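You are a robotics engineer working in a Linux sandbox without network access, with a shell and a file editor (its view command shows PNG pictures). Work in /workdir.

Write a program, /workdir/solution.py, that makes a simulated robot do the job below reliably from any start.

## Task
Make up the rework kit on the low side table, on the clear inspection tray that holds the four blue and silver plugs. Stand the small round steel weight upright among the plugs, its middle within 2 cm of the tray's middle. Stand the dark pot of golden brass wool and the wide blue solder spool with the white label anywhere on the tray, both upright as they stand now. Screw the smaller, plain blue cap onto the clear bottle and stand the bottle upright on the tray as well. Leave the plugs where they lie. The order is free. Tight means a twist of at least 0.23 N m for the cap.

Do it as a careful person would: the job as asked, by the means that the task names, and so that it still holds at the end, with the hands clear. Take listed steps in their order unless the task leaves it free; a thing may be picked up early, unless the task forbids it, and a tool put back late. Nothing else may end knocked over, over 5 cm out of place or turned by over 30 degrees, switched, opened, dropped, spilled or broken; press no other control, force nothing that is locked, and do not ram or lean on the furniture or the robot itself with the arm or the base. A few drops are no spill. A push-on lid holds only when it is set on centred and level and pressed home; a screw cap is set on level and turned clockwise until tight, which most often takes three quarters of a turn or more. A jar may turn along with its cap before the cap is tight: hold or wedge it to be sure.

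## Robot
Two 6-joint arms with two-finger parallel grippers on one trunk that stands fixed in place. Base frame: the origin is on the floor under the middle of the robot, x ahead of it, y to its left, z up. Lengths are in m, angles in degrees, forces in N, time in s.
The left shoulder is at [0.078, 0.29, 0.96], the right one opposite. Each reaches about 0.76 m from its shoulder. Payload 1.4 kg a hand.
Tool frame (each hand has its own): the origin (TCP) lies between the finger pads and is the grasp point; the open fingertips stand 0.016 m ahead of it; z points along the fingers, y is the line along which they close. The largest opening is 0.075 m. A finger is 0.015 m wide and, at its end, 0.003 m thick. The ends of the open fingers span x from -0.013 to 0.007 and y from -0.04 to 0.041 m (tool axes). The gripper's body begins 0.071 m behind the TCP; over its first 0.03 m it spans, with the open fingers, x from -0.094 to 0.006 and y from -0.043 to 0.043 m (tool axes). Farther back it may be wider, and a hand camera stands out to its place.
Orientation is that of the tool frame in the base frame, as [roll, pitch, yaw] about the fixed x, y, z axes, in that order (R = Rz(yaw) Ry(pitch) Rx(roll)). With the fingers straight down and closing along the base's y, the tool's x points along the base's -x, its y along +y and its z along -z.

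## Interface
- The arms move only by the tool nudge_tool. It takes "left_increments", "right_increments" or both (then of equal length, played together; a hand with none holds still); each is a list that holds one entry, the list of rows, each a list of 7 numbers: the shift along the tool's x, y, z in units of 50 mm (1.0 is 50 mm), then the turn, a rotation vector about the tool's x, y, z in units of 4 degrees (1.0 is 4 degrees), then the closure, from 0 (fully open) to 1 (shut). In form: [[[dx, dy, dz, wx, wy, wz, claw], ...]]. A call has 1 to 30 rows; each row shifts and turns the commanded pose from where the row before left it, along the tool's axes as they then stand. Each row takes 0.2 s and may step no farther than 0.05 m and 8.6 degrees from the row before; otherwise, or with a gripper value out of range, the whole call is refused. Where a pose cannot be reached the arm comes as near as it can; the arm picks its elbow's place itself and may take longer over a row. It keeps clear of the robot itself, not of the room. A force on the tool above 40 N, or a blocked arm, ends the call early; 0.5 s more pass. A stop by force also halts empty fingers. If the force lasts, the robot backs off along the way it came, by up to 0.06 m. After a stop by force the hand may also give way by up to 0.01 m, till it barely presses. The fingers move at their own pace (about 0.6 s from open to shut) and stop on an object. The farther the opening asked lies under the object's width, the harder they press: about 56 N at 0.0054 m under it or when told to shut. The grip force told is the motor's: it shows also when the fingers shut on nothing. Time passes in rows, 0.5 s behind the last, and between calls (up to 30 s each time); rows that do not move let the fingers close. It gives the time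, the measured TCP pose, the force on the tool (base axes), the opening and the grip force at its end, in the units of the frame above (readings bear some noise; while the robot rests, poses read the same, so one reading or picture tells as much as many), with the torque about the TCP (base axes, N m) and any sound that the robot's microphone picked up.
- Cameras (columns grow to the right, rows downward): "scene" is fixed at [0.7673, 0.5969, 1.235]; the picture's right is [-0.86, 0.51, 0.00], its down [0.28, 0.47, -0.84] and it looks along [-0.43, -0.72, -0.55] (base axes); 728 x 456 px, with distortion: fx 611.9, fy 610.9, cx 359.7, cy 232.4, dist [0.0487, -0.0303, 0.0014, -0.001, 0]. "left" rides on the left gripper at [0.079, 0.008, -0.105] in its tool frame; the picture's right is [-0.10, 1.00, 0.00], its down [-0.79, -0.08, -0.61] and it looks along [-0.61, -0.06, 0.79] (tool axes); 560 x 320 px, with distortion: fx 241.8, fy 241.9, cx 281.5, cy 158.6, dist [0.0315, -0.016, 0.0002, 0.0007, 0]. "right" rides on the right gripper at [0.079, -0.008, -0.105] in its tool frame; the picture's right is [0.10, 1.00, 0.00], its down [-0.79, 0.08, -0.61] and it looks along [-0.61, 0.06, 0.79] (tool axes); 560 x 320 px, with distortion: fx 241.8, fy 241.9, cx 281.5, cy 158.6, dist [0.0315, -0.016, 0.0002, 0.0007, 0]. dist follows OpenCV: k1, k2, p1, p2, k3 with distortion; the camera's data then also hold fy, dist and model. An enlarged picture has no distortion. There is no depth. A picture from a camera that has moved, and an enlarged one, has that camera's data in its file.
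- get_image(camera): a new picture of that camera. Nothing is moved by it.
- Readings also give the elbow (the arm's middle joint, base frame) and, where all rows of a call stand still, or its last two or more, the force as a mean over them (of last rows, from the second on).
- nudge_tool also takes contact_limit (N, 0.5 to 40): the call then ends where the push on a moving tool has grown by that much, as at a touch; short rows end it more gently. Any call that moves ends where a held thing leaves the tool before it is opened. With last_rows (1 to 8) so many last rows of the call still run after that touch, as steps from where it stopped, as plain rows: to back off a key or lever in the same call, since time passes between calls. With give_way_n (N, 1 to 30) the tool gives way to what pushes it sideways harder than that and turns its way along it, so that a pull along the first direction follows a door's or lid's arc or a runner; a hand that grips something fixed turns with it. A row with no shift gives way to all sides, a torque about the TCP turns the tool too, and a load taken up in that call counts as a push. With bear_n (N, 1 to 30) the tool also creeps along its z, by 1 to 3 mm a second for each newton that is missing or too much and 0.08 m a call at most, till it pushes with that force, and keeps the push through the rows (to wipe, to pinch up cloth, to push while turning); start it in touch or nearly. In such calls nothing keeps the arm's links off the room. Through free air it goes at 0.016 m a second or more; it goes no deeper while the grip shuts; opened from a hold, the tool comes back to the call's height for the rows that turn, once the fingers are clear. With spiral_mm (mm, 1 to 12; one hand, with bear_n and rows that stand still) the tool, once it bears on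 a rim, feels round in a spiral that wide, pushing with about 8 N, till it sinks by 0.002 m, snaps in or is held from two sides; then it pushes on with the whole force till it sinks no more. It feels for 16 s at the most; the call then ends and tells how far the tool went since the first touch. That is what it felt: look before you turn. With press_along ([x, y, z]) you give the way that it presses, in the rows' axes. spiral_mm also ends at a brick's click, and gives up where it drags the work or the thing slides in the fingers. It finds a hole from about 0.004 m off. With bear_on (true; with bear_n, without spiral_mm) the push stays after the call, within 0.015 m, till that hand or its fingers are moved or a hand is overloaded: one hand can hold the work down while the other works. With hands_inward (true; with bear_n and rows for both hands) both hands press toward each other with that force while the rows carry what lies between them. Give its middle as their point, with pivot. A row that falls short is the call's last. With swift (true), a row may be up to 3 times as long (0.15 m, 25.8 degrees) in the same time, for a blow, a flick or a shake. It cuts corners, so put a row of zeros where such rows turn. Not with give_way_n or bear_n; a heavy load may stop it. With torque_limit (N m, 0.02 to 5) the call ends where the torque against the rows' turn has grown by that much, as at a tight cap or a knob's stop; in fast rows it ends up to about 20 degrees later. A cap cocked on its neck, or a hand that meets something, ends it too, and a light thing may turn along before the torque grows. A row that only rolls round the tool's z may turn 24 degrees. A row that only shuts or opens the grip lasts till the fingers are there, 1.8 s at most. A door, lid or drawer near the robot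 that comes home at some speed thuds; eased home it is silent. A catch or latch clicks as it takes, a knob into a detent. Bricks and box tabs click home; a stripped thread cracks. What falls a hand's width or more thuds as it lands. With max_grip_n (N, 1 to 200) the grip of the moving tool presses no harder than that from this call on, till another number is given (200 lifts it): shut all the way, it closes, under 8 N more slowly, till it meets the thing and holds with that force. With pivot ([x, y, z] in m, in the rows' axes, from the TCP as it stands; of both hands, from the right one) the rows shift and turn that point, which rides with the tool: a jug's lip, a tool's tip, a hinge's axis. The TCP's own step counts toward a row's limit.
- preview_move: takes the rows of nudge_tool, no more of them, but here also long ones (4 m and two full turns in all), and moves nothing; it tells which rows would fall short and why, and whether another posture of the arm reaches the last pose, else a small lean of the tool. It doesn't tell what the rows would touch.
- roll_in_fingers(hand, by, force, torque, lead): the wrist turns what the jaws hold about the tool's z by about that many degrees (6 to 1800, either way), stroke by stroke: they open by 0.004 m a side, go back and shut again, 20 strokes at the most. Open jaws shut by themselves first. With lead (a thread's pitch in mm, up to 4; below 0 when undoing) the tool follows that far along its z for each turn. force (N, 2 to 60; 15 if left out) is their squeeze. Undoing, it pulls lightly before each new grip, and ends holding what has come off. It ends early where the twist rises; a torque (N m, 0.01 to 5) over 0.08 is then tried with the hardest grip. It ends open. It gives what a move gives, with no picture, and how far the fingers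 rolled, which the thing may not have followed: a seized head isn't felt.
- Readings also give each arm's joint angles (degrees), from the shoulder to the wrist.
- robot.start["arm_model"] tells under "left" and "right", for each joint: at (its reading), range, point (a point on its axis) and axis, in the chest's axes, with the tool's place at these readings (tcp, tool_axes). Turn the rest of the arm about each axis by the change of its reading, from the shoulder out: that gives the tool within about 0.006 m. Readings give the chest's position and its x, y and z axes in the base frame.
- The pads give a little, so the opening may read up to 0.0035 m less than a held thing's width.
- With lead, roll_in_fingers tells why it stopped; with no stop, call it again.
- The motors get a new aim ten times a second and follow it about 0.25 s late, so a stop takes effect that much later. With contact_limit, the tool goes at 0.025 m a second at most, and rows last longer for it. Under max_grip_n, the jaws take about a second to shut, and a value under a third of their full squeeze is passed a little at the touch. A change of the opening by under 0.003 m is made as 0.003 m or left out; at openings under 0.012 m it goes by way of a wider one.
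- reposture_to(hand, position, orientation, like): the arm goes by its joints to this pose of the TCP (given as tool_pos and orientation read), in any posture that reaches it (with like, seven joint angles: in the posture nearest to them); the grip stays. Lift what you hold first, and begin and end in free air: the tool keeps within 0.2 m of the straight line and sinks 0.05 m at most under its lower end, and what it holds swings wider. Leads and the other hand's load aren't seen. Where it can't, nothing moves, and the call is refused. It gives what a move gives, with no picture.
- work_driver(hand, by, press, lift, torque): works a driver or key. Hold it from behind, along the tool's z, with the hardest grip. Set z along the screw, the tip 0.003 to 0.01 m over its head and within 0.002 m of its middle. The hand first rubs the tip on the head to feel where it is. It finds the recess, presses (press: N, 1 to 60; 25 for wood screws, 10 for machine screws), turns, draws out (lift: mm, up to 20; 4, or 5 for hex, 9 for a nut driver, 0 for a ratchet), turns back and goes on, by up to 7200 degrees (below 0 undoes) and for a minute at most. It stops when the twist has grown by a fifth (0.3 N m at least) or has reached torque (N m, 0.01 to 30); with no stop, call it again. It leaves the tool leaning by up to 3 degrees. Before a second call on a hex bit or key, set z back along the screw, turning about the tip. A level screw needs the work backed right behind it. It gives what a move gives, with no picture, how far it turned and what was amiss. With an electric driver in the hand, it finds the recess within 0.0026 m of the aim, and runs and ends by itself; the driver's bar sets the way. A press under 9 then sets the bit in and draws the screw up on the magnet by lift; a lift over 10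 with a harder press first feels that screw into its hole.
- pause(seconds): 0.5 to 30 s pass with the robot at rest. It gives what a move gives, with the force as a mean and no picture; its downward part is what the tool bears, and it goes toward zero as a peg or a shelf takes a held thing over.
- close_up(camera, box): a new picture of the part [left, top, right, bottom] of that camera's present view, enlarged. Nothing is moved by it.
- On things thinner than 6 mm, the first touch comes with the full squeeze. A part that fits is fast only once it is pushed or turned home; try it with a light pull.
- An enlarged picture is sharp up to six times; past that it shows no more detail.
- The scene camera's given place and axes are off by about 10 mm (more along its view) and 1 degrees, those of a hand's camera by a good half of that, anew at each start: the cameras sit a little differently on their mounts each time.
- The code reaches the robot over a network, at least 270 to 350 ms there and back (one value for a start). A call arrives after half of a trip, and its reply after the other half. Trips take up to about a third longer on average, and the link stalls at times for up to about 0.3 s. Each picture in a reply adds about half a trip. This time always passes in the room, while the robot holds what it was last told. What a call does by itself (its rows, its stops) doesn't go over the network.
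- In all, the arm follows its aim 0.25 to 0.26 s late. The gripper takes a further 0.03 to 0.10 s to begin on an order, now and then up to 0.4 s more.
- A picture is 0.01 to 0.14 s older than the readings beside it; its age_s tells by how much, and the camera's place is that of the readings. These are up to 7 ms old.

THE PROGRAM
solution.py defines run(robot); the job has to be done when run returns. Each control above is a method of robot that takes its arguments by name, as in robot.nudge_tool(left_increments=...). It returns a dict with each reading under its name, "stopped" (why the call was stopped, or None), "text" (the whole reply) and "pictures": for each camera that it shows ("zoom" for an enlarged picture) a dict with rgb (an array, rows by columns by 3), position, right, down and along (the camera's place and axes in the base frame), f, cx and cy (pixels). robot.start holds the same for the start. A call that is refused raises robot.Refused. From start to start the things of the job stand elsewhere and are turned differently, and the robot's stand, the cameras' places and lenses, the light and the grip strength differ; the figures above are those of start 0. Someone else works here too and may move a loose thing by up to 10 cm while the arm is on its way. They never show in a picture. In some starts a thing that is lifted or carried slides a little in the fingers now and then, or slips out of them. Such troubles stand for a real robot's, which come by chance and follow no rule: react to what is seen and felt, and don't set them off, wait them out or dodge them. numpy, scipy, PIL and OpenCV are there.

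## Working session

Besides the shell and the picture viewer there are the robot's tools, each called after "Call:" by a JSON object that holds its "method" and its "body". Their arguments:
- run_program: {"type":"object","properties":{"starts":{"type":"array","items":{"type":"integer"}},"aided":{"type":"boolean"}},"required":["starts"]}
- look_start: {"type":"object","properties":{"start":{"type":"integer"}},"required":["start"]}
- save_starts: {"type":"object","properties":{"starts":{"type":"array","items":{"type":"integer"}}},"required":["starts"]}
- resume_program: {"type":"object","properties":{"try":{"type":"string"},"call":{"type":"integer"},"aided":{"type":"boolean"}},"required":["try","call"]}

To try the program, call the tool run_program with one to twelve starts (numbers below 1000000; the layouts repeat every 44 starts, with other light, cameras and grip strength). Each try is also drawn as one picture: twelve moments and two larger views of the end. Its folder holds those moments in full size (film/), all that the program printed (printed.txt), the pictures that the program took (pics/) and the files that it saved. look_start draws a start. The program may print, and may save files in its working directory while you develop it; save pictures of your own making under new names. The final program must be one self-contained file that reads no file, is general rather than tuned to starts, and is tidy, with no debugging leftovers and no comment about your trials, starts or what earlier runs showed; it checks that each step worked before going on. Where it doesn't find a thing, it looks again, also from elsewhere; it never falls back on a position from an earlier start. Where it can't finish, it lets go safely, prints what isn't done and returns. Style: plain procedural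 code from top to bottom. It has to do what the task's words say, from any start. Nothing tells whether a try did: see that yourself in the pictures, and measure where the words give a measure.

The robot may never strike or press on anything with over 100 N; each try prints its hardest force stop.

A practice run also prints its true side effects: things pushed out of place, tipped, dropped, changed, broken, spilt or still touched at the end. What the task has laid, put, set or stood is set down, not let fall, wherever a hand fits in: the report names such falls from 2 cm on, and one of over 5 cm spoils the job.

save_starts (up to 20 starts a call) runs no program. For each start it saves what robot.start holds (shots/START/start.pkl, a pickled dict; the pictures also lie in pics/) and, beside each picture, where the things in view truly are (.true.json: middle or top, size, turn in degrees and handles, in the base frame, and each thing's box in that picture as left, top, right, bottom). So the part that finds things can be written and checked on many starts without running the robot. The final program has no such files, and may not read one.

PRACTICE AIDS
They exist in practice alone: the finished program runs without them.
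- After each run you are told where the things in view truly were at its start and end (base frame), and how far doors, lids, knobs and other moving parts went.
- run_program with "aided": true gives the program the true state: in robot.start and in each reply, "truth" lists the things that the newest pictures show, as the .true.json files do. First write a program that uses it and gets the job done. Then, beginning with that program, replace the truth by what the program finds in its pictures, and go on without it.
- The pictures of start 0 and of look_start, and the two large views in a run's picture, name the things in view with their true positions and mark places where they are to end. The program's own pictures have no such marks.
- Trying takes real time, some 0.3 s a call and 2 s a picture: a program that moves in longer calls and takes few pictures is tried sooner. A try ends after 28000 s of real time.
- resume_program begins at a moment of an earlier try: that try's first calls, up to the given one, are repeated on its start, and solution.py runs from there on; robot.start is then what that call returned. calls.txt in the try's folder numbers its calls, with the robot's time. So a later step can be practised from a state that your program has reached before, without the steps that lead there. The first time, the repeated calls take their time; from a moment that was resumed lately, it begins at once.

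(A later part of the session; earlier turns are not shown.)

```bash
cd /workdir; cat src/b_vision.py
```

```text
# ----------------------------------------------------------------------------------------------
# Pictures, and the outlines that the things are expected to show in them
# ----------------------------------------------------------------------------------------------
def make_view(camera, picture):
    """An undistorted picture with its planes and with the camera's pose as read."""
    rgb, f = picture["rgb"], picture["f"]
    covered = np.zeros(rgb.shape[:2], np.uint8)
    if "dist" in picture:
        lens = np.array([[f, 0, picture["cx"]], [0, picture["fy"], picture["cy"]], [0, 0, 1]])
        square = np.array([[f, 0, picture["cx"]], [0, f, picture["cy"]], [0, 0, 1]])
        maps = cv2.initUndistortRectifyMap(lens, np.array(picture["dist"], float), None, square,
                                           rgb.shape[1::-1], cv2.CV_32FC1)
        rgb = cv2.remap(rgb, *maps, cv2.INTER_LINEAR, borderMode=cv2.BORDER_REPLICATE)
        covered = cv2.remap(covered, *maps, cv2.INTER_NEAREST, borderValue=1)
    smooth = cv2.GaussianBlur(rgb.astype(np.float32), (0, 0), 0.7)
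    smooth *= 170 / max(np.percentile(smooth.mean(2), 90), 60)
    red, green, blue = cv2.split(smooth)
    planes = cv2.merge([(red + green + blue) / 3, np.maximum(blue - np.maximum(red, green), 0),
                        np.maximum(np.minimum(red, 1.3 * green) - 1.3 * blue, 0)])
    u, _, vt = np.linalg.svd(np.array([picture["right"], picture["down"], picture["along"]]).T)
    view = {"camera": camera, "colour": smooth, "planes": planes, "covered": covered, "fields": {},
            "f": f, "centre": np.array([picture["cx"], picture["cy"]]),
            "place": np.array(picture["position"], float), "axes": u @ vt}
    if camera != "scene":
        view["tool"], view["opening"] = read_pose(camera), job["reading"][camera + "_grip_width"]
    return view


def project(view, points, pose=None):
    """Pixels and depths of points in a view."""
    eye, axes = (pose or camera_pose(view))[:2]
    local = (points - eye) @ axes
    return view["f"] * local[..., :2] / np.maximum(local[..., 2:], 0.01) + view["centre"], local[..., 2]


def sample(image, pixels, outside=0.0):
    """Bilinear samples of an image at an array of pixels."""
    flat = np.ascontiguousarray(pixels, np.float32).reshape(-1, 2)
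    padded = np.zeros((len(flat) // 1024 * 1024 + 1024, 2), np.float32)
    padded[:len(flat)] = flat
    values = cv2.remap(image, padded.reshape(-1, 1024, 2), None, cv2.INTER_LINEAR, borderValue=(outside,) * 4)
    return values.reshape(len(padded), -1)[:len(flat)].reshape(pixels.shape[:-1] + image.shape[2:])


def stroke(points, tangents, outward, plane, contrast, width=0.0):
    """Rows of an outline. With a width it is a light or dark line, without one a step."""
    count = np.ones((len(points), 1))
    return np.hstack([points, tangents * count, outward * count, count * [plane, contrast, width]])


def straight(start, end, count, outward, plane, contrast, width=0.0):
    start, end = np.array(start, float), np.array(end, float)
    points = start + np.outer((np.arange(count) + 0.5) / count, end - start)
    return stroke(points, unit(end - start), np.array(outward, float), plane, contrast, width)


def ring(radius, height, count, plane, contrast, width=0.0):
    angles = np.arange(count) * 2 * np.pi / count
    return stroke(radius * level(angles) + height * UP, level(angles + np.pi / 2), level(angles),
                  plane, contrast, width)


def flanks(lower, upper, count, eye, plane, contrast):
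    """The two side lines of a cone between two (radius, height) circles, seen from the eye."""
    slope = (upper[0] - lower[0]) / (upper[1] - lower[1])
    cosine = (lower[0] + slope * (eye[2] - lower[1])) / (np.hypot(eye[0], eye[1]) + 1e-9)
    sides = [level(np.arctan2(eye[1], eye[0]) + s * np.arccos(cosine)) for s in (-1, 1) if abs(cosine) < 1]
    return [straight(lower[0] * n + lower[1] * UP, upper[0] * n + upper[1] * UP, count, n, plane, contrast)
            for n in sides]


def drum_outline(drum, eye, plane, contrast, ends=(0, 1)):
    radius, heights = drum[0], drum[1:]
    count = int(radius * 1500) + 12
    parts = []
    for end in ends:
        rows, facing = ring(radius, heights[end], count, plane, contrast), 2 * end - 1
        wall_shows = ((eye - rows[:, :3]) * rows[:, 6:9]).sum(1) > 0
        rows[:, 8] = facing
        parts.append(rows[wall_shows != ((eye[2] - heights[end]) * facing > 0)])
    steep = np.hypot(eye[0], eye[1]) / np.linalg.norm(eye)
    count = int((heights[1] - heights[0]) * steep * count / (2 * np.pi * radius))
    return parts + (flanks((radius, heights[0]), (radius, heights[1]), count, eye, plane, contrast) if count else [])


def tray_outline():
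    a, b = TRAY_HALF - 0.0025
    parts = [straight((-a, 0, TRAY_RIBS), (a, 0, TRAY_RIBS), 18, (0, 1, 0), GREY, 1, 0.004),
             straight((0, -b, TRAY_RIBS), (0, b, TRAY_RIBS), 12, (1, 0, 0), GREY, 1, 0.004)]
    for s in (-1, 1):
        parts.append(straight((-a, s * b, TRAY_RIM), (a, s * b, TRAY_RIM), 18, (0, s, 0), GREY, 1, 0.005))
        parts.append(straight((s * a, -b, TRAY_RIM), (s * a, b, TRAY_RIM), 12, (s, 0, 0), GREY, 1, 0.005))
    for x, y in PLUG_PLACES:
        parts.append(straight((x, y - 0.013, PLUG_TOP), (x, y + 0.013, PLUG_TOP), 5, (1, 0, 0), BLUE, 1, 0.007))
        parts += [straight((x - 0.002, y + s * 0.0152, PLUG_TOP), (x + 0.002, y + s * 0.0152, PLUG_TOP), 1,
                           (0, s, 0), BLUE, 1) for s in (-1, 1)]
    return np.vstack(parts)


def machine_outline():
    half, knob = CABINET_HALF, KNOB_HEIGHT
    parts = [straight((0.012, -half, CABINET_TOP), (0.012, half, CABINET_TOP), 36, UP, GREY, 1)]
    for s in (-1, 1):
        parts += [straight((0.012, s * half, CABINET_TOP), (0.012, s * half, 0.5), 9, (0, s, 0), GREY, 1),
                  straight((0, s * 0.016, knob - 0.01), (0, s * 0.016, knob + 0.01), 6, (0, s, 0), GREY, -1),
                  straight((0, -0.01, knob + s * 0.016), (0, 0.01, knob + s * 0.016), 6, s * UP, GREY, -1)]
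    return np.vstack(parts)


def finger_outline(opening):
    parts = []
    for s in (-1, 1):
        y = s * opening / 2
        parts += [straight((0.006, y + s * 0.0027, 0.012), (0.006, y + s * 0.0064, -0.01), 10, (0, s, 0), GREY, -1),
                  straight((0.006, y + s * 0.008, -0.015), (0.006, y + s * 0.0202, -0.045), 10, (0, s, 0), GREY, -1),
                  straight((0.0045, y + s * 0.0007, 0.0157), (0.0045, y + s * 0.0017, 0.0157), 3, (0, 0, 1), GREY, -1),
                  straight((-0.0155, y, 0.006), (-0.036, y, -0.0245), 10, (0, -s, 0), GREY, -1)]
    return np.vstack(parts)


def behind_drum(points, eye, drum, margin):
    """Which points the drum hides from the eye; all in the drum's own frame."""
    ray = eye - points
    a, b = (ray[:, :2] ** 2).sum(1) + 1e-12, (points[:, :2] * ray[:, :2]).sum(1)
    square = b * b - a * ((points[:, :2] ** 2).sum(1) - (drum[0] + margin) ** 2)
    root = np.sqrt(np.maximum(square, 0))
    ends = (np.array(drum[1:])[:, None] - points[:, 2]) / np.where(ray[:, 2] == 0, 1e-9, ray[:, 2])
    enters = np.maximum.reduce([(-b - root) / a, ends.min(0), 0 * a + 1e-3])
    return (square > 0) & (enters < np.minimum.reduce([(root - b) / a, ends.max(0), 0 * a + 1]))


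def opaque_drums(name):
    return {"bottle": [], "tray": [], "capped bottle": DRUMS["capped bottle"][1:2]}.get(name, DRUMS.get(name))


def placed(rows, position, axes):
    rows[:, :9] = (rows[:, :9].reshape(-1, 3) @ axes.T).reshape(-1, 9)
    rows[:, :3] += position
    return rows


def outline(name, eye, position, axes):
    """The outline rows of a thing at this pose, as far as it doesn't hide them itself."""
    near = (eye - position) @ axes
    parts = [tray_outline()] if name == "tray" else [machine_outline()] if name == "machine" else []
    for index, plane, contrast in OUTLINES.get(name, []):
        drum = DRUMS[name][index]
        rows = np.vstack(drum_outline(drum, near, plane, contrast, (0,) if "bottle" in name and index == 0 else (0, 1)))
        for other in opaque_drums(name):
            if other != drum:
                rows = rows[~behind_drum(rows[:, :3], near, other, -0.0003)]
        parts.append(rows)
    if name == "pot":
        rows = ring(0.0232, 0.0255, 24, GOLD, 1)
        parts.append(rows[~behind_drum(rows[:, :3], near, DRUMS[name][1], 0.0)])
    if name == "bottle":
        parts += [ring(0.0169, 0.136, 48, GREY, -1, 0.0022)]
        parts += flanks((0.018, 0.115), (0.018, 0.134), 4, near, GREY, 0)
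        parts += flanks((0.032, 0.099), (0.02, 0.111), 4, near, GREY, 0)
    return placed(np.vstack(parts), position, axes)


def unhidden(points, eye, name):
    """Which points of one thing the other things leave in sight."""
    free = np.ones(len(points), bool)
    for other in job["known"] - {name}:
        position, axes = place_of(other), axes_of(other)
        for drum in opaque_drums(other):
            free &= ~behind_drum((points - position) @ axes, (eye - position) @ axes, drum, 0.002)
    return free


def in_picture(view, rows, pose):
    """Pixels, outward normals and pixels per metre across the outline, for outline rows."""
    pixels, depth = project(view, rows[:, :3], pose)
    along = project(view, rows[:, :3] + 1e-4 * rows[:, 3:6], pose)[0] - pixels
    normals = unit(along[:, ::-1] * [1, -1])
    across = ((project(view, rows[:, :3] + 1e-4 * rows[:, 6:9], pose)[0] - pixels) * normals).sum(1) / 1e-4
    return pixels, normals * np.where(across < 0, -1, 1)[:, None], abs(across), depth


def is_covered(view, pixels):
    return sample(view["covered"], pixels, 1) > 0


def cover_robot(view):
    """Marks the parts of the picture that the robot itself fills."""
    pose = camera_pose(view)
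    covered = view["covered"]
    covered[:3], covered[-3:], covered[:, :3], covered[:, -3:] = 1, 1, 1, 1
    for hand in HANDS:
        position, axes = true_pose(hand)
        if hand == view["camera"]:
            slack = 0.0015 + 2 * np.sqrt(job["cover"].diagonal()[SLOT[hand + " mount"]][:3].max())
            y = view["opening"] / 2
            blocks = [[(x, s * (y + out), z) for x, out, z in FINGER_CORNERS] for s in (-1, 1)]
            blocks.append(list(itertools.product((-0.094, 0.007), (-0.06, 0.06), (-0.057, -0.08))))
            for corners in blocks:
                hull = cv2.convexHull(project(view, position + np.array(corners) @ axes.T, pose)[0].astype(np.int32))
                cv2.fillConvexPoly(covered, hull, 1)
                cv2.polylines(covered, [hull], True, 1, int(2 * slack * view["f"] / 0.13) + 1)
        else:
            centres, radii = arm_spheres(hand, position[None], axes[None], FULL_OPENING)
            pixels, depths = project(view, centres[0], pose)
            for pixel, depth, radius in zip(pixels, depths, radii):
                if depth > 0.05:
                    cv2.circle(covered, pixel.astype(int).tolist(), int(view["f"] * (radius + 0.008) / depth), 1, -1)


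# ----------------------------------------------------------------------------------------------
# Finding things by their outlines, and refining the estimate from their edges
# ----------------------------------------------------------------------------------------------
def edge_fields(view, blur):
    """Edge directions, widened by the blur: signed for each plane, then unsigned for grey."""
    blur = 2 ** (round(2 * np.log2(max(blur, 1.0))) / 2)
    if blur not in view["fields"]:
        planes = cv2.GaussianBlur(view["planes"], (0, 0), blur / 3)
        gx, gy = (cv2.Sobel(planes, cv2.CV_32F, a, 1 - a) * (view["covered"] == 0)[..., None] / 8 for a in (1, 0))
        soft = [cv2.GaussianBlur(g, (0, 0), blur) for g in (gx, gy, gx * gx + gy * gy, gx * gx - gy * gy, 2 * gx * gy)]
        floor = np.float32([7, 7, 7]) / blur
        size = np.sqrt(soft[0] ** 2 + soft[1] ** 2 + floor ** 2)
        fields = [cv2.merge([-soft[0][..., k] / size[..., k], -soft[1][..., k] / size[..., k]]) for k in range(3)]
        size = soft[2][..., GREY] + (2.5 / np.sqrt(blur)) ** 2
        view["fields"][blur] = fields + [cv2.merge([soft[3][..., GREY] / size, soft[4][..., GREY] / size])]
    return view["fields"][blur]


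def agreement(view, rows, pixels, normals, blur):
    """How well the picture's edges run along outline rows put at these pixels (sets by rows)."""
    fields, result = edge_fields(view, blur), np.zeros(pixels.shape[:2], np.float32)
    unsigned = (rows[:, 10] == 0) | (rows[:, 11] > 0)
    doubled = np.column_stack([normals[:, 0] ** 2 - normals[:, 1] ** 2, 2 * normals[:, 0] * normals[:, 1]])
    wanted = np.where(unsigned[:, None], doubled, normals * rows[:, 10:11]).astype(np.float32)
    kinds = np.where(unsigned, 3, rows[:, 9])
    for kind, field in enumerate(fields):
        chosen = kinds == kind
        if chosen.any():
            result[:, chosen] = (sample(field, pixels[:, chosen]) * wanted[chosen]).sum(2)
    return result


def match(view, name, positions, axes=np.eye(3), step=0.0025):
    """Score and share in sight of a thing at each of these neighbouring positions."""
    pose, middle = camera_pose(view), positions.mean(0)
    rows = outline(name, pose[0], middle, axes)
    free = unhidden(rows[:, :3], pose[0], name) & (name != "machine" or (middle - pose[0]) @ axes[:, 0] > 0.05)
    _, normals, _, depth = in_picture(view, rows, pose)
    pixels = project(view, rows[None, :, :3] + (positions - middle)[:, None], pose)[0]
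    shows = ~is_covered(view, pixels) & free & (depth > 0.04)
    blur = 0.6 * step * view["f"] / max(np.median(depth), 0.05)
    total = (agreement(view, rows, pixels, normals, blur) * shows).sum(1)
    return total / np.maximum(shows.sum(1), 0.6 * len(rows)), shows.mean(1)


def joint_scores(views, name, positions, axes, step):
    """The mean score over the views, each counting as far as it has the thing in sight."""
    scores, shares = np.array([match(view, name, positions, axes, step) for view in views]).transpose(1, 0, 2)
    return scores.sum(0) / np.maximum(np.minimum(shares / 0.6, 1).sum(0), 1)


def grid(centre, reach, step):
    ticks = np.arange(-reach, reach + 1e-9, step)
    return centre + np.array([(x, y, 0) for x in ticks for y in ticks])


def search(views, name, centre, reach, step=0.003):
    """The best place for a round thing within reach of a centre, by all views, and its score."""
    best = (-1.0, centre)
    tiles = int(np.ceil(reach / 0.03))
    for middle in grid(centre, reach * (1 - 1 / tiles), 2 * reach / tiles):
        positions = grid(middle, reach / tiles, step)
        positions = positions[has_room(name, positions)]
        if len(positions):
            scores = joint_scores(views, name, positions, np.eye(3), step)
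            best = max(best, (scores.max(), positions[scores.argmax()]), key=lambda found: found[0])
    return best


def has_room(name, positions, gap=-0.01):
    """Which positions leave this gap between a thing and the others; on the table, also the tray."""
    radius, free = DRUMS[name][0][0], np.ones(len(positions), bool)
    for other in set(standing()) - {name}:
        offsets = (positions - place_of(other)) @ axes_of(other)
        if other != "tray":
            free &= np.hypot(offsets[:, 0], offsets[:, 1]) > radius + DRUMS[other][0][0] + gap
        else:
            outside = (abs(offsets[:, :2]) - TRAY_HALF).max(1)
            free &= (outside > radius + gap) | (positions[:, 2] > TABLE_TOP + TRAY_FLOOR / 2)
    return free


def predict(view, names):
    """Outline rows in sight, their pixels, normals, scales and derivatives, and whose they are."""
    pose = eye, axes, twists = camera_pose(view)
    parts = []
    for index, name in enumerate(names):
        if name == "fingers":
            hand, rows = view["camera"], placed(finger_outline(view["opening"]), *true_pose(view["camera"]))
        else:
            hand, rows = job["held"].get(name), outline(name, eye, place_of(name), axes_of(name))
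        rows = rows[unhidden(rows[:, :3], eye, name) & ((rows[:, :3] - eye) @ axes[:, 2] > 0.04)]
        points = rows[:, :3]
        relative = (arm_error(hand, *read_pose(hand))[2] if hand else 0) - twists
        motion = relative[:3] + np.cross(relative[3:].T, points[:, None]).transpose(0, 2, 1)
        if name != "fingers":
            frame = frame_of(name)[1]
            spins = np.cross(frame.T, (points - place_of(name))[:, None]).transpose(0, 2, 1)
            motion[:, :, SLOT[name]] = np.concatenate([frame + 0 * spins, spins], 2)
        local, motion = (points - eye) @ axes, axes.T @ motion
        slopes = (motion[:, :2] - (local[:, :2] / local[:, 2:])[..., None] * motion[:, 2:]) * view["f"]
        parts.append((rows, *in_picture(view, rows, pose), slopes / local[:, 2, None, None], np.full(len(rows), index)))
    return [np.concatenate(column) for column in zip(*parts)]


def align(view, names, rounds=5):
    """Moves the estimate, within its covariance, to where the outlines best meet the picture."""
    start, root = job["state"].copy(), np.linalg.cholesky(job["cover"])
    random, best = np.random.default_rng(0), np.zeros(STATE_SIZE)
    for narrowing in 0.45 ** np.arange(rounds):
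        rows, pixels, normals, _, _, slopes, owner = predict(view, names)
        if not len(rows):
            break
        shifts = slopes.reshape(-1, STATE_SIZE) @ root
        _, sizes, ways = np.linalg.svd(shifts / np.sqrt(len(rows)), full_matrices=False)
        if sizes[0] * narrowing < 0.7:
            break
        ways = ways[:10]
        draws = 1.3 * narrowing * random.standard_normal((4000 if sizes[0] * narrowing > 5 else 800, len(ways))) @ ways
        draws[0] = 0
        moved = pixels + (draws @ shifts.T).reshape(len(draws), -1, 2)
        fits = agreement(view, rows, moved, normals, min(sizes[0] * narrowing / 4, 4))
        if "fingers" not in names:
            fits *= ~is_covered(view, moved)
        scores = (fits * np.where(rows[:, 9] == GREY, 0.5, 1.0)).sum(1) - 0.7 * ((best + draws) ** 2).sum(1)
        best = best + draws[scores.argmax()]
        job["state"] = start + root @ best


def edge_offsets(view, rows, pixels, normals, scale, reach):
    """How far outward of each outline row the picture's edge lies, and whether there is one."""
    ticks = np.arange(-reach - 0.5, reach + 0.6, 0.5)
    is_line = rows[:, 11:] > 0
    gap = np.where(is_line, rows[:, 11:] * scale[:, None] / 2 + 1.2, 1.0)
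    each = np.arange(len(rows))
    inner, middle, outer = (sample(view["planes"], pixels[:, None] + (ticks + k * gap)[..., None] * normals[:, None])
                            [each, :, rows[:, 9].astype(int)] for k in (-1, 0, 1))
    response = np.where(is_line, middle - (inner + outer) / 2, inner - outer)
    response = np.where(rows[:, 10:11] == 0, abs(response), response * rows[:, 10:11])
    peak = np.argmax((response * np.exp(-0.5 * (ticks / reach) ** 2))[:, 1:-1], 1) + 1
    before, top, after = (response[each, peak + k] for k in (-1, 0, 1))
    offsets = ticks[peak] + 0.25 * np.clip((before - after) / np.minimum(before - 2 * top + after, -1e-6), -3, 3)
    return offsets, top > 5


def refine(view, names, start):
    """One update of the estimate and its covariance from the edges of the named things."""
    prior = np.linalg.inv(job["cover"])
    extra = 3 * len(names)
    for share in (1.0, 0.7, 0.5, 0.35, 0.25):
        rows, pixels, normals, scale, depth, slopes, owner = predict(view, names)
        if not len(rows):
            return
        per_mm = view["f"] / np.median(depth) / 1000
        reach = max(share * max(4 * per_mm, 4), 2)
        offsets, usable = edge_offsets(view, rows, pixels, normals, scale, reach)
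        is_finger = np.array(names)[owner] == "fingers"
        usable &= is_finger | ~is_covered(view, pixels)
        # Each thing's outline may also lie a little wide or to one side in this one picture.
        bias = np.zeros((len(rows), len(names), 3))
        bias[np.arange(len(rows)), owner] = np.column_stack([rows[:, 11] == 0, normals])
        bias *= (0.25 + 0.0002 * view["f"] / depth)[:, None, None]
        design = np.hstack([(slopes * normals[..., None]).sum(1), bias.reshape(len(rows), -1)])
        noise = (0.6 + 0.0004 * view["f"] / depth) * np.where((rows[:, 10] == 0) | (rows[:, 11] > 0.003), 2.5, 1)
        known = np.block([[prior, np.zeros((STATE_SIZE, extra))], [np.zeros((extra, STATE_SIZE)), np.eye(extra)]])
        pull, step = known @ np.r_[start - job["state"], np.zeros(extra)], np.zeros(STATE_SIZE + extra)
        for slack in reach * np.array([1.0, 0.6, 0.4, 0.3]):
            misfit = (offsets - design @ step) / np.maximum(slack, noise)
            weighted = design.T * (usable / (1 + misfit ** 2) ** 2 / noise ** 2)
            step = np.linalg.solve(weighted @ design + known, weighted @ offsets + pull)
        job["state"] = job["state"] + step[:STATE_SIZE]
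    cover = np.linalg.inv(weighted @ design + known)[:STATE_SIZE, :STATE_SIZE]
    job["cover"] = (cover + cover.T) / 2
```

```bash
cd /workdir; cat src/c_body.py src/d_plan.py
```

```text
# ----------------------------------------------------------------------------------------------
# Clearances
# ----------------------------------------------------------------------------------------------
JOINT_RANGES = np.array([[-110, -88, ELBOW_BEND, -88, -88, -118], [110, 118, 175, 88, 88, 118]])
JOINT_MARGINS = np.array([5, 5, 10, 6, 6, 7])
AMPLE_ROOM = 2.5

# Corners of a finger: x, y outward of its pad, z.
FINGER_CORNERS = [(0.005, 0.0, 0.016), (-0.008, 0.0, 0.016), (-0.014, 0.0, 0.009), (0.005, 0.003, 0.016),
                  (0.006, 0.0, -0.06), (0.006, 0.024, -0.055), (-0.06, 0.0, -0.06), (-0.06, 0.02, -0.06)]


def hand_spheres(opening):
    """Rows of x, y, z and radius that fill the hand, in the tool's frame."""
    rows = []
    for s in (-1, 1):
        for z, back, thick in ((0.014, -0.008, 0.003), (0.005, -0.015, 0.004), (-0.005, -0.022, 0.006),
                               (-0.016, -0.029, 0.009), (-0.03, -0.038, 0.014), (-0.048, -0.05, 0.022)):
            r = thick / 2
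            rows += [(x, s * (opening / 2 + r), z, r) for x in np.linspace(back + r, 0.006 - r, 4)]
        rows += [(x, s * (opening / 2 + 0.012), -0.062, 0.012) for x in (-0.005, -0.03, -0.055, -0.082)]
    rows += [(x, y, -0.08, 0.012) for x in (-0.082, -0.056, -0.03, -0.005) for y in (-0.032, 0.0, 0.032)]
    rows += [(-0.0435, 0.0, z, 0.033) for z in (-0.11, -0.14, -0.17)]
    rows += [(x, 0.0, -0.114, 0.008) for x in (0.0, 0.02, 0.04, 0.06)]
    rows += [(x, y, z, r) for x, z, r in ((0.092, -0.117, 0.008), (0.081, -0.108, 0.012)) for y in (-0.012, 0.012)]
    return np.array(rows)


def arm_spheres(hand, positions, axes, opening):
    """Centres (poses by spheres) and radii of spheres that fill an arm and its hand."""
    _, places, directions = posture(hand, positions, axes)
    shoulder, elbow, fourth, wrist = (places[:, j] for j in (1, 2, 3, 4))
    crook = elbow + 0.045 * np.cross(unit(fourth - elbow), directions[:, 2])
    links = [(shoulder + t * (elbow - shoulder), 0.04) for t in (0.25, 0.5, 0.75, 1.0)]
    links += [(crook + t * (fourth - crook), 0.04) for t in np.linspace(0, 1, 6)]
    links += [((fourth + wrist) / 2, 0.04), (wrist - 0.055 * directions[:, 4], 0.036),
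              ((fourth + wrist) / 2 - 0.04 * directions[:, 4], 0.036)]
    rows = hand_spheres(opening)
    centres = positions[:, None] + rows[:, :3] @ axes.transpose(0, 2, 1)
    return (np.concatenate([centres, np.stack([centre for centre, _ in links], 1)], 1),
            np.r_[rows[:, 3], [radius for _, radius in links]])


def block(low, high, margin, origin=np.zeros(3), axes=np.eye(3), is_round=False):
    """An obstacle: a box, or a cylinder along its z, and the margin to keep from it."""
    low, high = np.array(low, float), np.array(high, float)
    return origin + axes @ (low + high) / 2, axes, (high - low) / 2, margin, is_round


def machine_blocks():
    origin, axes = job["machine"]
    blocks = [block(low, high, 0.018, origin, axes) for low, high in (
        ((0.0, -0.32, 0.0), (1.0, 0.32, 0.74)), ((0.04, -0.32, 0.0), (1.0, 0.32, 1.5)),
        ((-0.11, 0.03, 0.83), (0.1, 0.11, 0.885)), ((-0.47, 0.165, 1.13), (0.1, 0.26, 1.45)),
        ((-0.15, 0.165, 0.95), (0.1, 0.26, 1.45)))]
    hub = origin + axes @ REEL, axes @ turn([-np.pi / 2, 0, 0])
    blocks += [block((-r, -r, near), (r, r, 0.045), 0.018, *hub, True) for r, near in ((0.105, -0.02), (0.015, -0.09))]
    for a, b in zip(TAPE, TAPE[1:]):
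        along = unit(b - a)
        across = unit(np.cross(UP, along))
        frame = axes @ np.column_stack([along, across, np.cross(along, across)])
        blocks.append(block((0, -0.012, -0.002), (np.linalg.norm(b - a), 0.012, 0.002), 0.018, origin + axes @ a, frame))
    return blocks


def tray_blocks():
    pose, (a, b) = (place_of("tray"), axes_of("tray")), TRAY_HALF
    blocks = [block((-a, -b, 0), (a, b, TRAY_FLOOR), 0.002, *pose),
              block((-a, -0.002, 0), (a, 0.002, TRAY_RIBS), 0.002, *pose),
              block((-0.002, -b, 0), (0.002, b, TRAY_RIBS), 0.002, *pose)]
    for s in (-1, 1):
        blocks += [block((-a, s * (b - 0.0025) - 0.0025, 0), (a, s * (b - 0.0025) + 0.0025, TRAY_RIM), 0.003, *pose),
                   block((s * (a - 0.0025) - 0.0025, -b, 0), (s * (a - 0.0025) + 0.0025, b, TRAY_RIM), 0.003, *pose)]
    return blocks + [block((x - 0.0095, y - 0.025, 0), (x + 0.0095, y + 0.025, PLUG_TOP), 0.005, *pose)
                     for x, y in PLUG_PLACES]


def obstacles(ignore):
    """The table, the robot's stand, the machine and the things. Unfound things may stand anywhere."""
    is_lost = job["lost"] - set(ignore)
    floor = TABLE_TOP + max([DRUMS[name][1][2] if "bottle" in name else 0.05 for name in is_lost], default=0)
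    blocks = [block((0.2, -1, 0), (1.5, 1, floor), 0.002), block((-0.13, -0.435, 0.79), (0.16, 0.435, 0.86), 0.012),
              block((-0.1, -0.1, 0), (0.11, 0.1, 0.8), 0.012), block((-0.07, -0.035, 0.8), (0.02, 0.035, 1.6), 0.012)]
    blocks += machine_blocks() + (tray_blocks() if "tray" in job["known"] else [])
    for name in set(standing()) - set(ignore) - {"tray"}:
        blocks += [block((-r, -r, low), (r, r, high), 0.006, place_of(name), axes_of(name), True)
                   for r, low, high in DRUMS[name]]
    return blocks


def load_spheres(name):
    """Spheres, in the tool's frame, that fill a held thing."""
    position, axes = own_pose(name)
    radius, _, top = DRUMS[name][0]
    rows = [(*((radius - 0.006) * n + z * UP), 0.006) for n in level(np.arange(8) * np.pi / 4)
            for z in np.arange(0.006, top, 0.025)]
    return np.array([(*(position + axes @ row[:3]), row[3]) for row in rows])


def sphere_gaps(centres, radii, others, other_radii):
    """The least gap between each pose's spheres and one other set of spheres."""
    square = (centres ** 2).sum(-1)[..., None] + (others ** 2).sum(-1) - 2 * centres @ others.T
    return (np.sqrt(np.maximum(square, 0)) - radii[..., None] - other_radii).min((-1, -2))


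def room(hand, ways, opening, ignore=(), extra=0.0, in_transit=False):
    """For each way the tightest clearance, in units of its margin: under 1 it is too tight."""
    positions, axes = pose_of(ways.reshape(-1, 5))
    angles = posture(hand, positions, axes)[0]
    result = (np.minimum(angles - JOINT_RANGES[0], JOINT_RANGES[1] - angles) / JOINT_MARGINS).min(1)
    chosen = np.flatnonzero(result > 0)
    centres, radii = arm_spheres(hand, positions[chosen], axes[chosen], opening)
    for name in load_of(hand) if in_transit else []:
        rows = load_spheres(name)
        centres = np.hstack([centres, positions[chosen, None] + rows[:, :3] @ axes[chosen].transpose(0, 2, 1)])
        radii = np.r_[radii, rows[:, 3]]
    radii = radii + (extra + 0 * ways[..., 0]).reshape(-1, 1)[chosen]
    ratios = np.full(radii.shape, AMPLE_ROOM)
    for middle, frame, half, margin, is_round in obstacles(ignore):
        reach = abs(frame) @ half + AMPLE_ROOM * margin
        near = abs(centres[..., 2] - middle[2]) < reach[2] + radii
        over = abs((centres[near] - middle) @ frame)
        over = (np.column_stack([np.hypot(over[:, 0], over[:, 1]), over[:, 2]]) - half[1:]) if is_round else over - half
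        gaps = np.linalg.norm(np.maximum(over, 0), axis=1) + np.minimum(over.max(1), 0) - radii[near]
        ratios[near] = np.minimum(ratios[near], gaps / margin)
    result[chosen] = np.minimum(result[chosen], ratios.min(1))
    if in_transit:
        position, frame = true_pose(other_hand(hand))
        others, other_radii = arm_spheres(other_hand(hand), position[None], frame[None], FULL_OPENING)
        gaps = sphere_gaps(centres.astype(np.float32), radii.astype(np.float32), others[0].astype(np.float32),
                           other_radii.astype(np.float32))
        result[chosen] = np.minimum(result[chosen], gaps / 0.01)
    return result.reshape(ways.shape[:-1])


# ----------------------------------------------------------------------------------------------
# Planning
# ----------------------------------------------------------------------------------------------
# Where a thing is gripped: the height over its foot, and its width there.
GRIPS = {"weight": (0.021, 0.0316), "pot": (0.021, 0.055), "spool": (0.028, 0.0676), "cap": (0.021, 0.047),
         "bottle": (0.131, 0.036), "capped bottle": (0.137, 0.047)}
BODY_GRIP_HEIGHT, NECK_TOP, CAP_SEAT = 0.072, 0.136, 0.12
TILTS = np.array([0, 15, 30, 40, 46, 52, 57, 62, 70, 80.0])
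SKEWS = np.array([-80, -60, -42, -26, -12, 0, 12, 26, 42, 60, 80.0])
HOVER = 0.055


def opening_for(name):
    return min(GRIPS[name][1] + 0.02, FULL_OPENING)


def ways_at(hand, points, tilts, skews):
    """The ways at each point, tilt and skew from the arm's own bearing."""
    ways = np.zeros((len(points), len(tilts), len(skews), 5))
    ways[..., :3], ways[..., 4] = points[:, None, None], tilts[:, None]
    ways[..., 3] = bearing(hand, points)[:, None, None] + skews
    return ways


def column_room(hand, ways, opening, ignore):
    """The room for coming straight down to each way."""
    result = room(hand, ways, opening, ignore)
    for lift in (HOVER + 0.02, HOVER / 2):
        fine = result > 1
        result[fine] = np.minimum(result[fine], room(hand, raised(ways[fine], lift), opening, ignore))
    return result


def best_ways(hand, name, feet, ignore):
    """For a thing standing at each foot and for each tilt: the best grip's merit, and its way."""
    ways = ways_at(hand, feet + GRIPS[name][0] * UP, TILTS, SKEWS)
    rooms = column_room(hand, ways, opening_for(name), ignore)
    merits = np.where(rooms < 1, -np.inf, rooms - abs(SKEWS) / 150 - TILTS[:, None] / 200)
    best = merits.argmax(2)[..., None]
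    return np.take_along_axis(merits, best, 2)[..., 0], np.take_along_axis(ways, best[..., None], 2)[:, :, 0]


def plan_carry(name, goals, costs, ignore=()):
    """The best carry to one of the goals, or else to a spot where the thing can be gripped anew.

    Returns the hand, the ways to take and to set down, and the goal's number (None for such a spot).
    """
    ignore, barred = (name, *ignore), job["barred"].get(name, [])
    here = {hand: best_ways(hand, name, place_of(name)[None], (name,)) for hand in HANDS}
    there = {hand: best_ways(hand, name, goals, ignore) for hand in HANDS}
    for hand, tilt in barred:
        here[hand][0][:, TILTS == tilt] -= 1.5

    def carries(ends, worth):
        for hand in HANDS:
            merits = np.minimum(np.minimum(here[hand][0], ends[hand][0]), worth[0]) + worth[1]
            merits += (here[hand][0] + ends[hand][0]) / 10
            goal, tilt = np.unravel_index(merits.argmax(), merits.shape)
            yield merits[goal, tilt], hand, here[hand][1][0, tilt], ends[hand][1][goal, tilt], goal

    direct = max(carries(there, (np.inf, -costs[:, None])), key=lambda carry: carry[0])
    spots = free_spots(name)
    if direct[0] > 0.9 or not len(spots):
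        return direct[1:] if direct[0] > -np.inf else None
    midway = {hand: best_ways(hand, name, spots, (name,)) for hand in HANDS}
    onward = np.max([np.minimum(midway[hand][0], (there[hand][0] - costs[:, None]).max(0)).max(1) for hand in HANDS], 0)
    distances = np.linalg.norm(spots - place_of(name), axis=1)
    relay = max(carries(midway, (onward[:, None], -0.5 - distances[:, None])), key=lambda carry: carry[0])
    if max(direct[0], relay[0]) == -np.inf:
        return None
    return direct[1:] if direct[0] >= relay[0] else (*relay[1:4], None)


def free_spots(name):
    """Free places on the table, inside the span of the tray and of where things have stood."""
    corners = on_tray(np.array([(a * TRAY_HALF[0], b * TRAY_HALF[1], 0) for a in (-1, 1) for b in (-1, 1)]))
    hull = cv2.convexHull(np.float32([point[:2] for point in (*corners, *job["table points"])]))
    spots = grid(np.array([0.5, 0.0, TABLE_TOP]), 0.4, 0.025)
    spots = spots[[cv2.pointPolygonTest(hull, spot[:2].tolist(), True) > DRUMS[name][0][0] - 0.022 for spot in spots]]
    return spots[has_room(name, spots, 0.025)]


def tray_spots(name):
    """Places in the tray's frame where a thing is to stand, and what each costs."""
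    if name == "weight":
        return np.array([[0, 0, TRAY_RIBS]]), np.zeros(1)
    slack = 0.041 - DRUMS[name][0][0]
    shifts = grid(np.zeros(3), slack, slack)
    spots = np.vstack([shifts + [a * 0.098, b * 0.0515, TRAY_FLOOR] for a in (-1, 1) for b in (-1, 1)])
    costs = np.tile(np.linalg.norm(shifts, axis=1) / slack / 4, 4)
    free = has_room(name, on_tray(spots), 0.005)
    return spots[free], costs[free]


def on_tray(spots):
    return place_of("tray") + spots @ axes_of("tray").T


def plan_hold(foot, capper):
    """How one hand holds the bottle's body at this foot while the other turns the cap.

    Returns the merit, the holder's way and the capper's ways at the start and end of a stroke.
    """
    holder, ignore = other_hand(capper), ("bottle", "capped bottle", "cap")
    holds = ways_at(holder, (foot + BODY_GRIP_HEIGHT * UP)[None], np.array([68, 72, 76.0]), SKEWS[2:-2]).reshape(-1, 5)
    turns = ways_at(capper, (foot + (CAP_SEAT + 0.02) * UP)[None], np.zeros(1), np.arange(110, -111, -10.0))[0, 0]
    hold_rooms, turn_rooms = column_room(holder, holds, FULL_OPENING, ignore), column_room(capper, turns, 0.065, ignore)
    centres, radii = arm_spheres(capper, *pose_of(turns), 0.065)
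    best = (-np.inf, None, None, None)
    for hold, hold_room in zip(holds[hold_rooms > 1], hold_rooms[hold_rooms > 1]):
        others, other_radii = arm_spheres(holder, *pose_of(hold[None]), FULL_OPENING)
        rooms = np.minimum(np.minimum(turn_rooms, hold_room), sphere_gaps(centres, radii, others[0], other_radii) / 0.007)
        for steps in (4, 6, 8):
            windows = np.lib.stride_tricks.sliding_window_view(rooms, steps + 1).min(1)
            first = (windows - abs(np.arange(len(windows)) - len(windows) / 2) / 100).argmax()
            if windows[first] > 1 and windows[first] + steps / 10 > best[0]:
                best = (windows[first] + steps / 10, hold, turns[first], turns[first + steps])
    return best


def capping_spots():
    """Free spots where the bottle can be capped, and what each costs."""
    spots = free_spots("capped bottle" if "capped bottle" in job["known"] else "bottle")
    merits = np.array([max(plan_hold(spot, hand)[0] for hand in HANDS) for spot in spots])
    return spots[merits > 0], 3.3 - merits[merits > 0]


def to_polar(hand, way):
    swing = bearing(hand, way)
    return np.array([swing, np.linalg.norm((way[:3] - ARM_BASE[hand])[:2]), way[2], way[3] - swing, way[4]])


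def from_polar(hand, polar):
    places = ARM_BASE[hand] + polar[..., 1:2] * level(np.radians(polar[..., 0]))
    return np.stack([places[..., 0], places[..., 1], polar[..., 2], polar[..., 0] + polar[..., 3], polar[..., 4]], -1)


def plan_route(hand, goal):
    """A clear way from where the hand is to the goal, as legs of ways, or None."""
    ends = np.array([way_of(*true_pose(hand)), goal])
    opening, polar = job["reading"][hand + "_grip_width"], np.array([to_polar(hand, way) for way in ends])
    needed = np.minimum(room(hand, ends, opening, in_transit=True) - 0.1, 1)
    random = np.random.default_rng(len(job["reading"]["text"]))
    for attempt in range(6):
        if attempt == 0:
            vias = np.array([np.where([0, 1, 1, 0, 0], np.clip(polar, [0, 0, z, 0, 0], [0, far, 9, 0, 0]), polar)
                             for z in np.arange(0.74, 1.0, 0.03) for far in (9, 0.5, 0.42, 0.34)])
        else:
            shares = np.sort(random.uniform(-0.2, 1.2, (150, 2, 1)).clip(0, 1), axis=1)
            vias = polar[0] + shares * (polar[1] - polar[0]) + [0, -0.03, 0.03, 0, 0]
            vias += random.standard_normal((150, 2, 5)) * [8, 0.06, 0.04, 8, 0 if load_of(hand) else 12]
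        corners = np.concatenate([polar[:1] + 0 * vias[:, :1], vias, polar[1:] + 0 * vias[:, :1]], 1)
        legs = from_polar(hand, np.linspace(corners[:, :-1], corners[:, 1:], 13, axis=2))
        steps = np.linalg.norm(np.diff(legs.reshape(len(legs), -1, 5), axis=1) * [1, 1, 1, 0.002, 0.002], axis=2)
        gone = np.hstack([np.zeros((len(legs), 1)), steps.cumsum(1)])
        left = gone[:, -1:] - gone
        rooms = room(hand, legs.reshape(len(legs), -1, 5), opening, (), np.clip(np.minimum(gone, left) / 4 - 0.002, 0, 0.014), True)
        clear = (rooms >= np.minimum(np.minimum(needed[0] + gone * 10, needed[1] + left * 10), 1)).all(1)
        if clear.any():
            costs = gone[:, -1] - 0.15 * rooms.mean(1) + steps.max(1) + 9 * ~clear
            return legs[costs.argmin()]
    return None


def parking_way(hand):
    """A place beside the robot where an idle hand is out of the way."""
    side = 1 if hand == "left" else -1
    ways = from_polar(hand, np.array([(side * swing, radius, z, 0, 15) for swing in range(0, 71, 10)
                                      for radius in (0.2, 0.25) for z in (0.92, 0.96)]))
    return ways[(room(hand, ways, FULL_OPENING, extra=0.01) - abs(side * ways[:, 3] - 45) / 100).argmax()]


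def viewing_ways(hand, point):
    """Ways from which the hand's camera has this point in sight, the best first."""
    ways = ways_at(hand, np.tile(point, (4, 1)), np.arange(0, 46, 15.0), SKEWS[2:-2])
    sight = unit(np.array([0.035, 0, 0]) - CAMERA_ON_TOOL)
    distances = np.array([0.26, 0.31, 0.37, 0.44])[:, None, None]
    ways[..., :3] -= (pose_of(ways)[1] @ (CAMERA_ON_TOOL + distances[..., None] * sight)[..., None])[..., 0]
    rooms = room(hand, ways, FULL_OPENING, extra=0.02)
    merits = rooms / 4 - 4 * distances - abs(SKEWS[2:-2]) / 200 - ways[..., 4] / 100
    return ways[rooms > 1][np.argsort(-merits[rooms > 1])]
```

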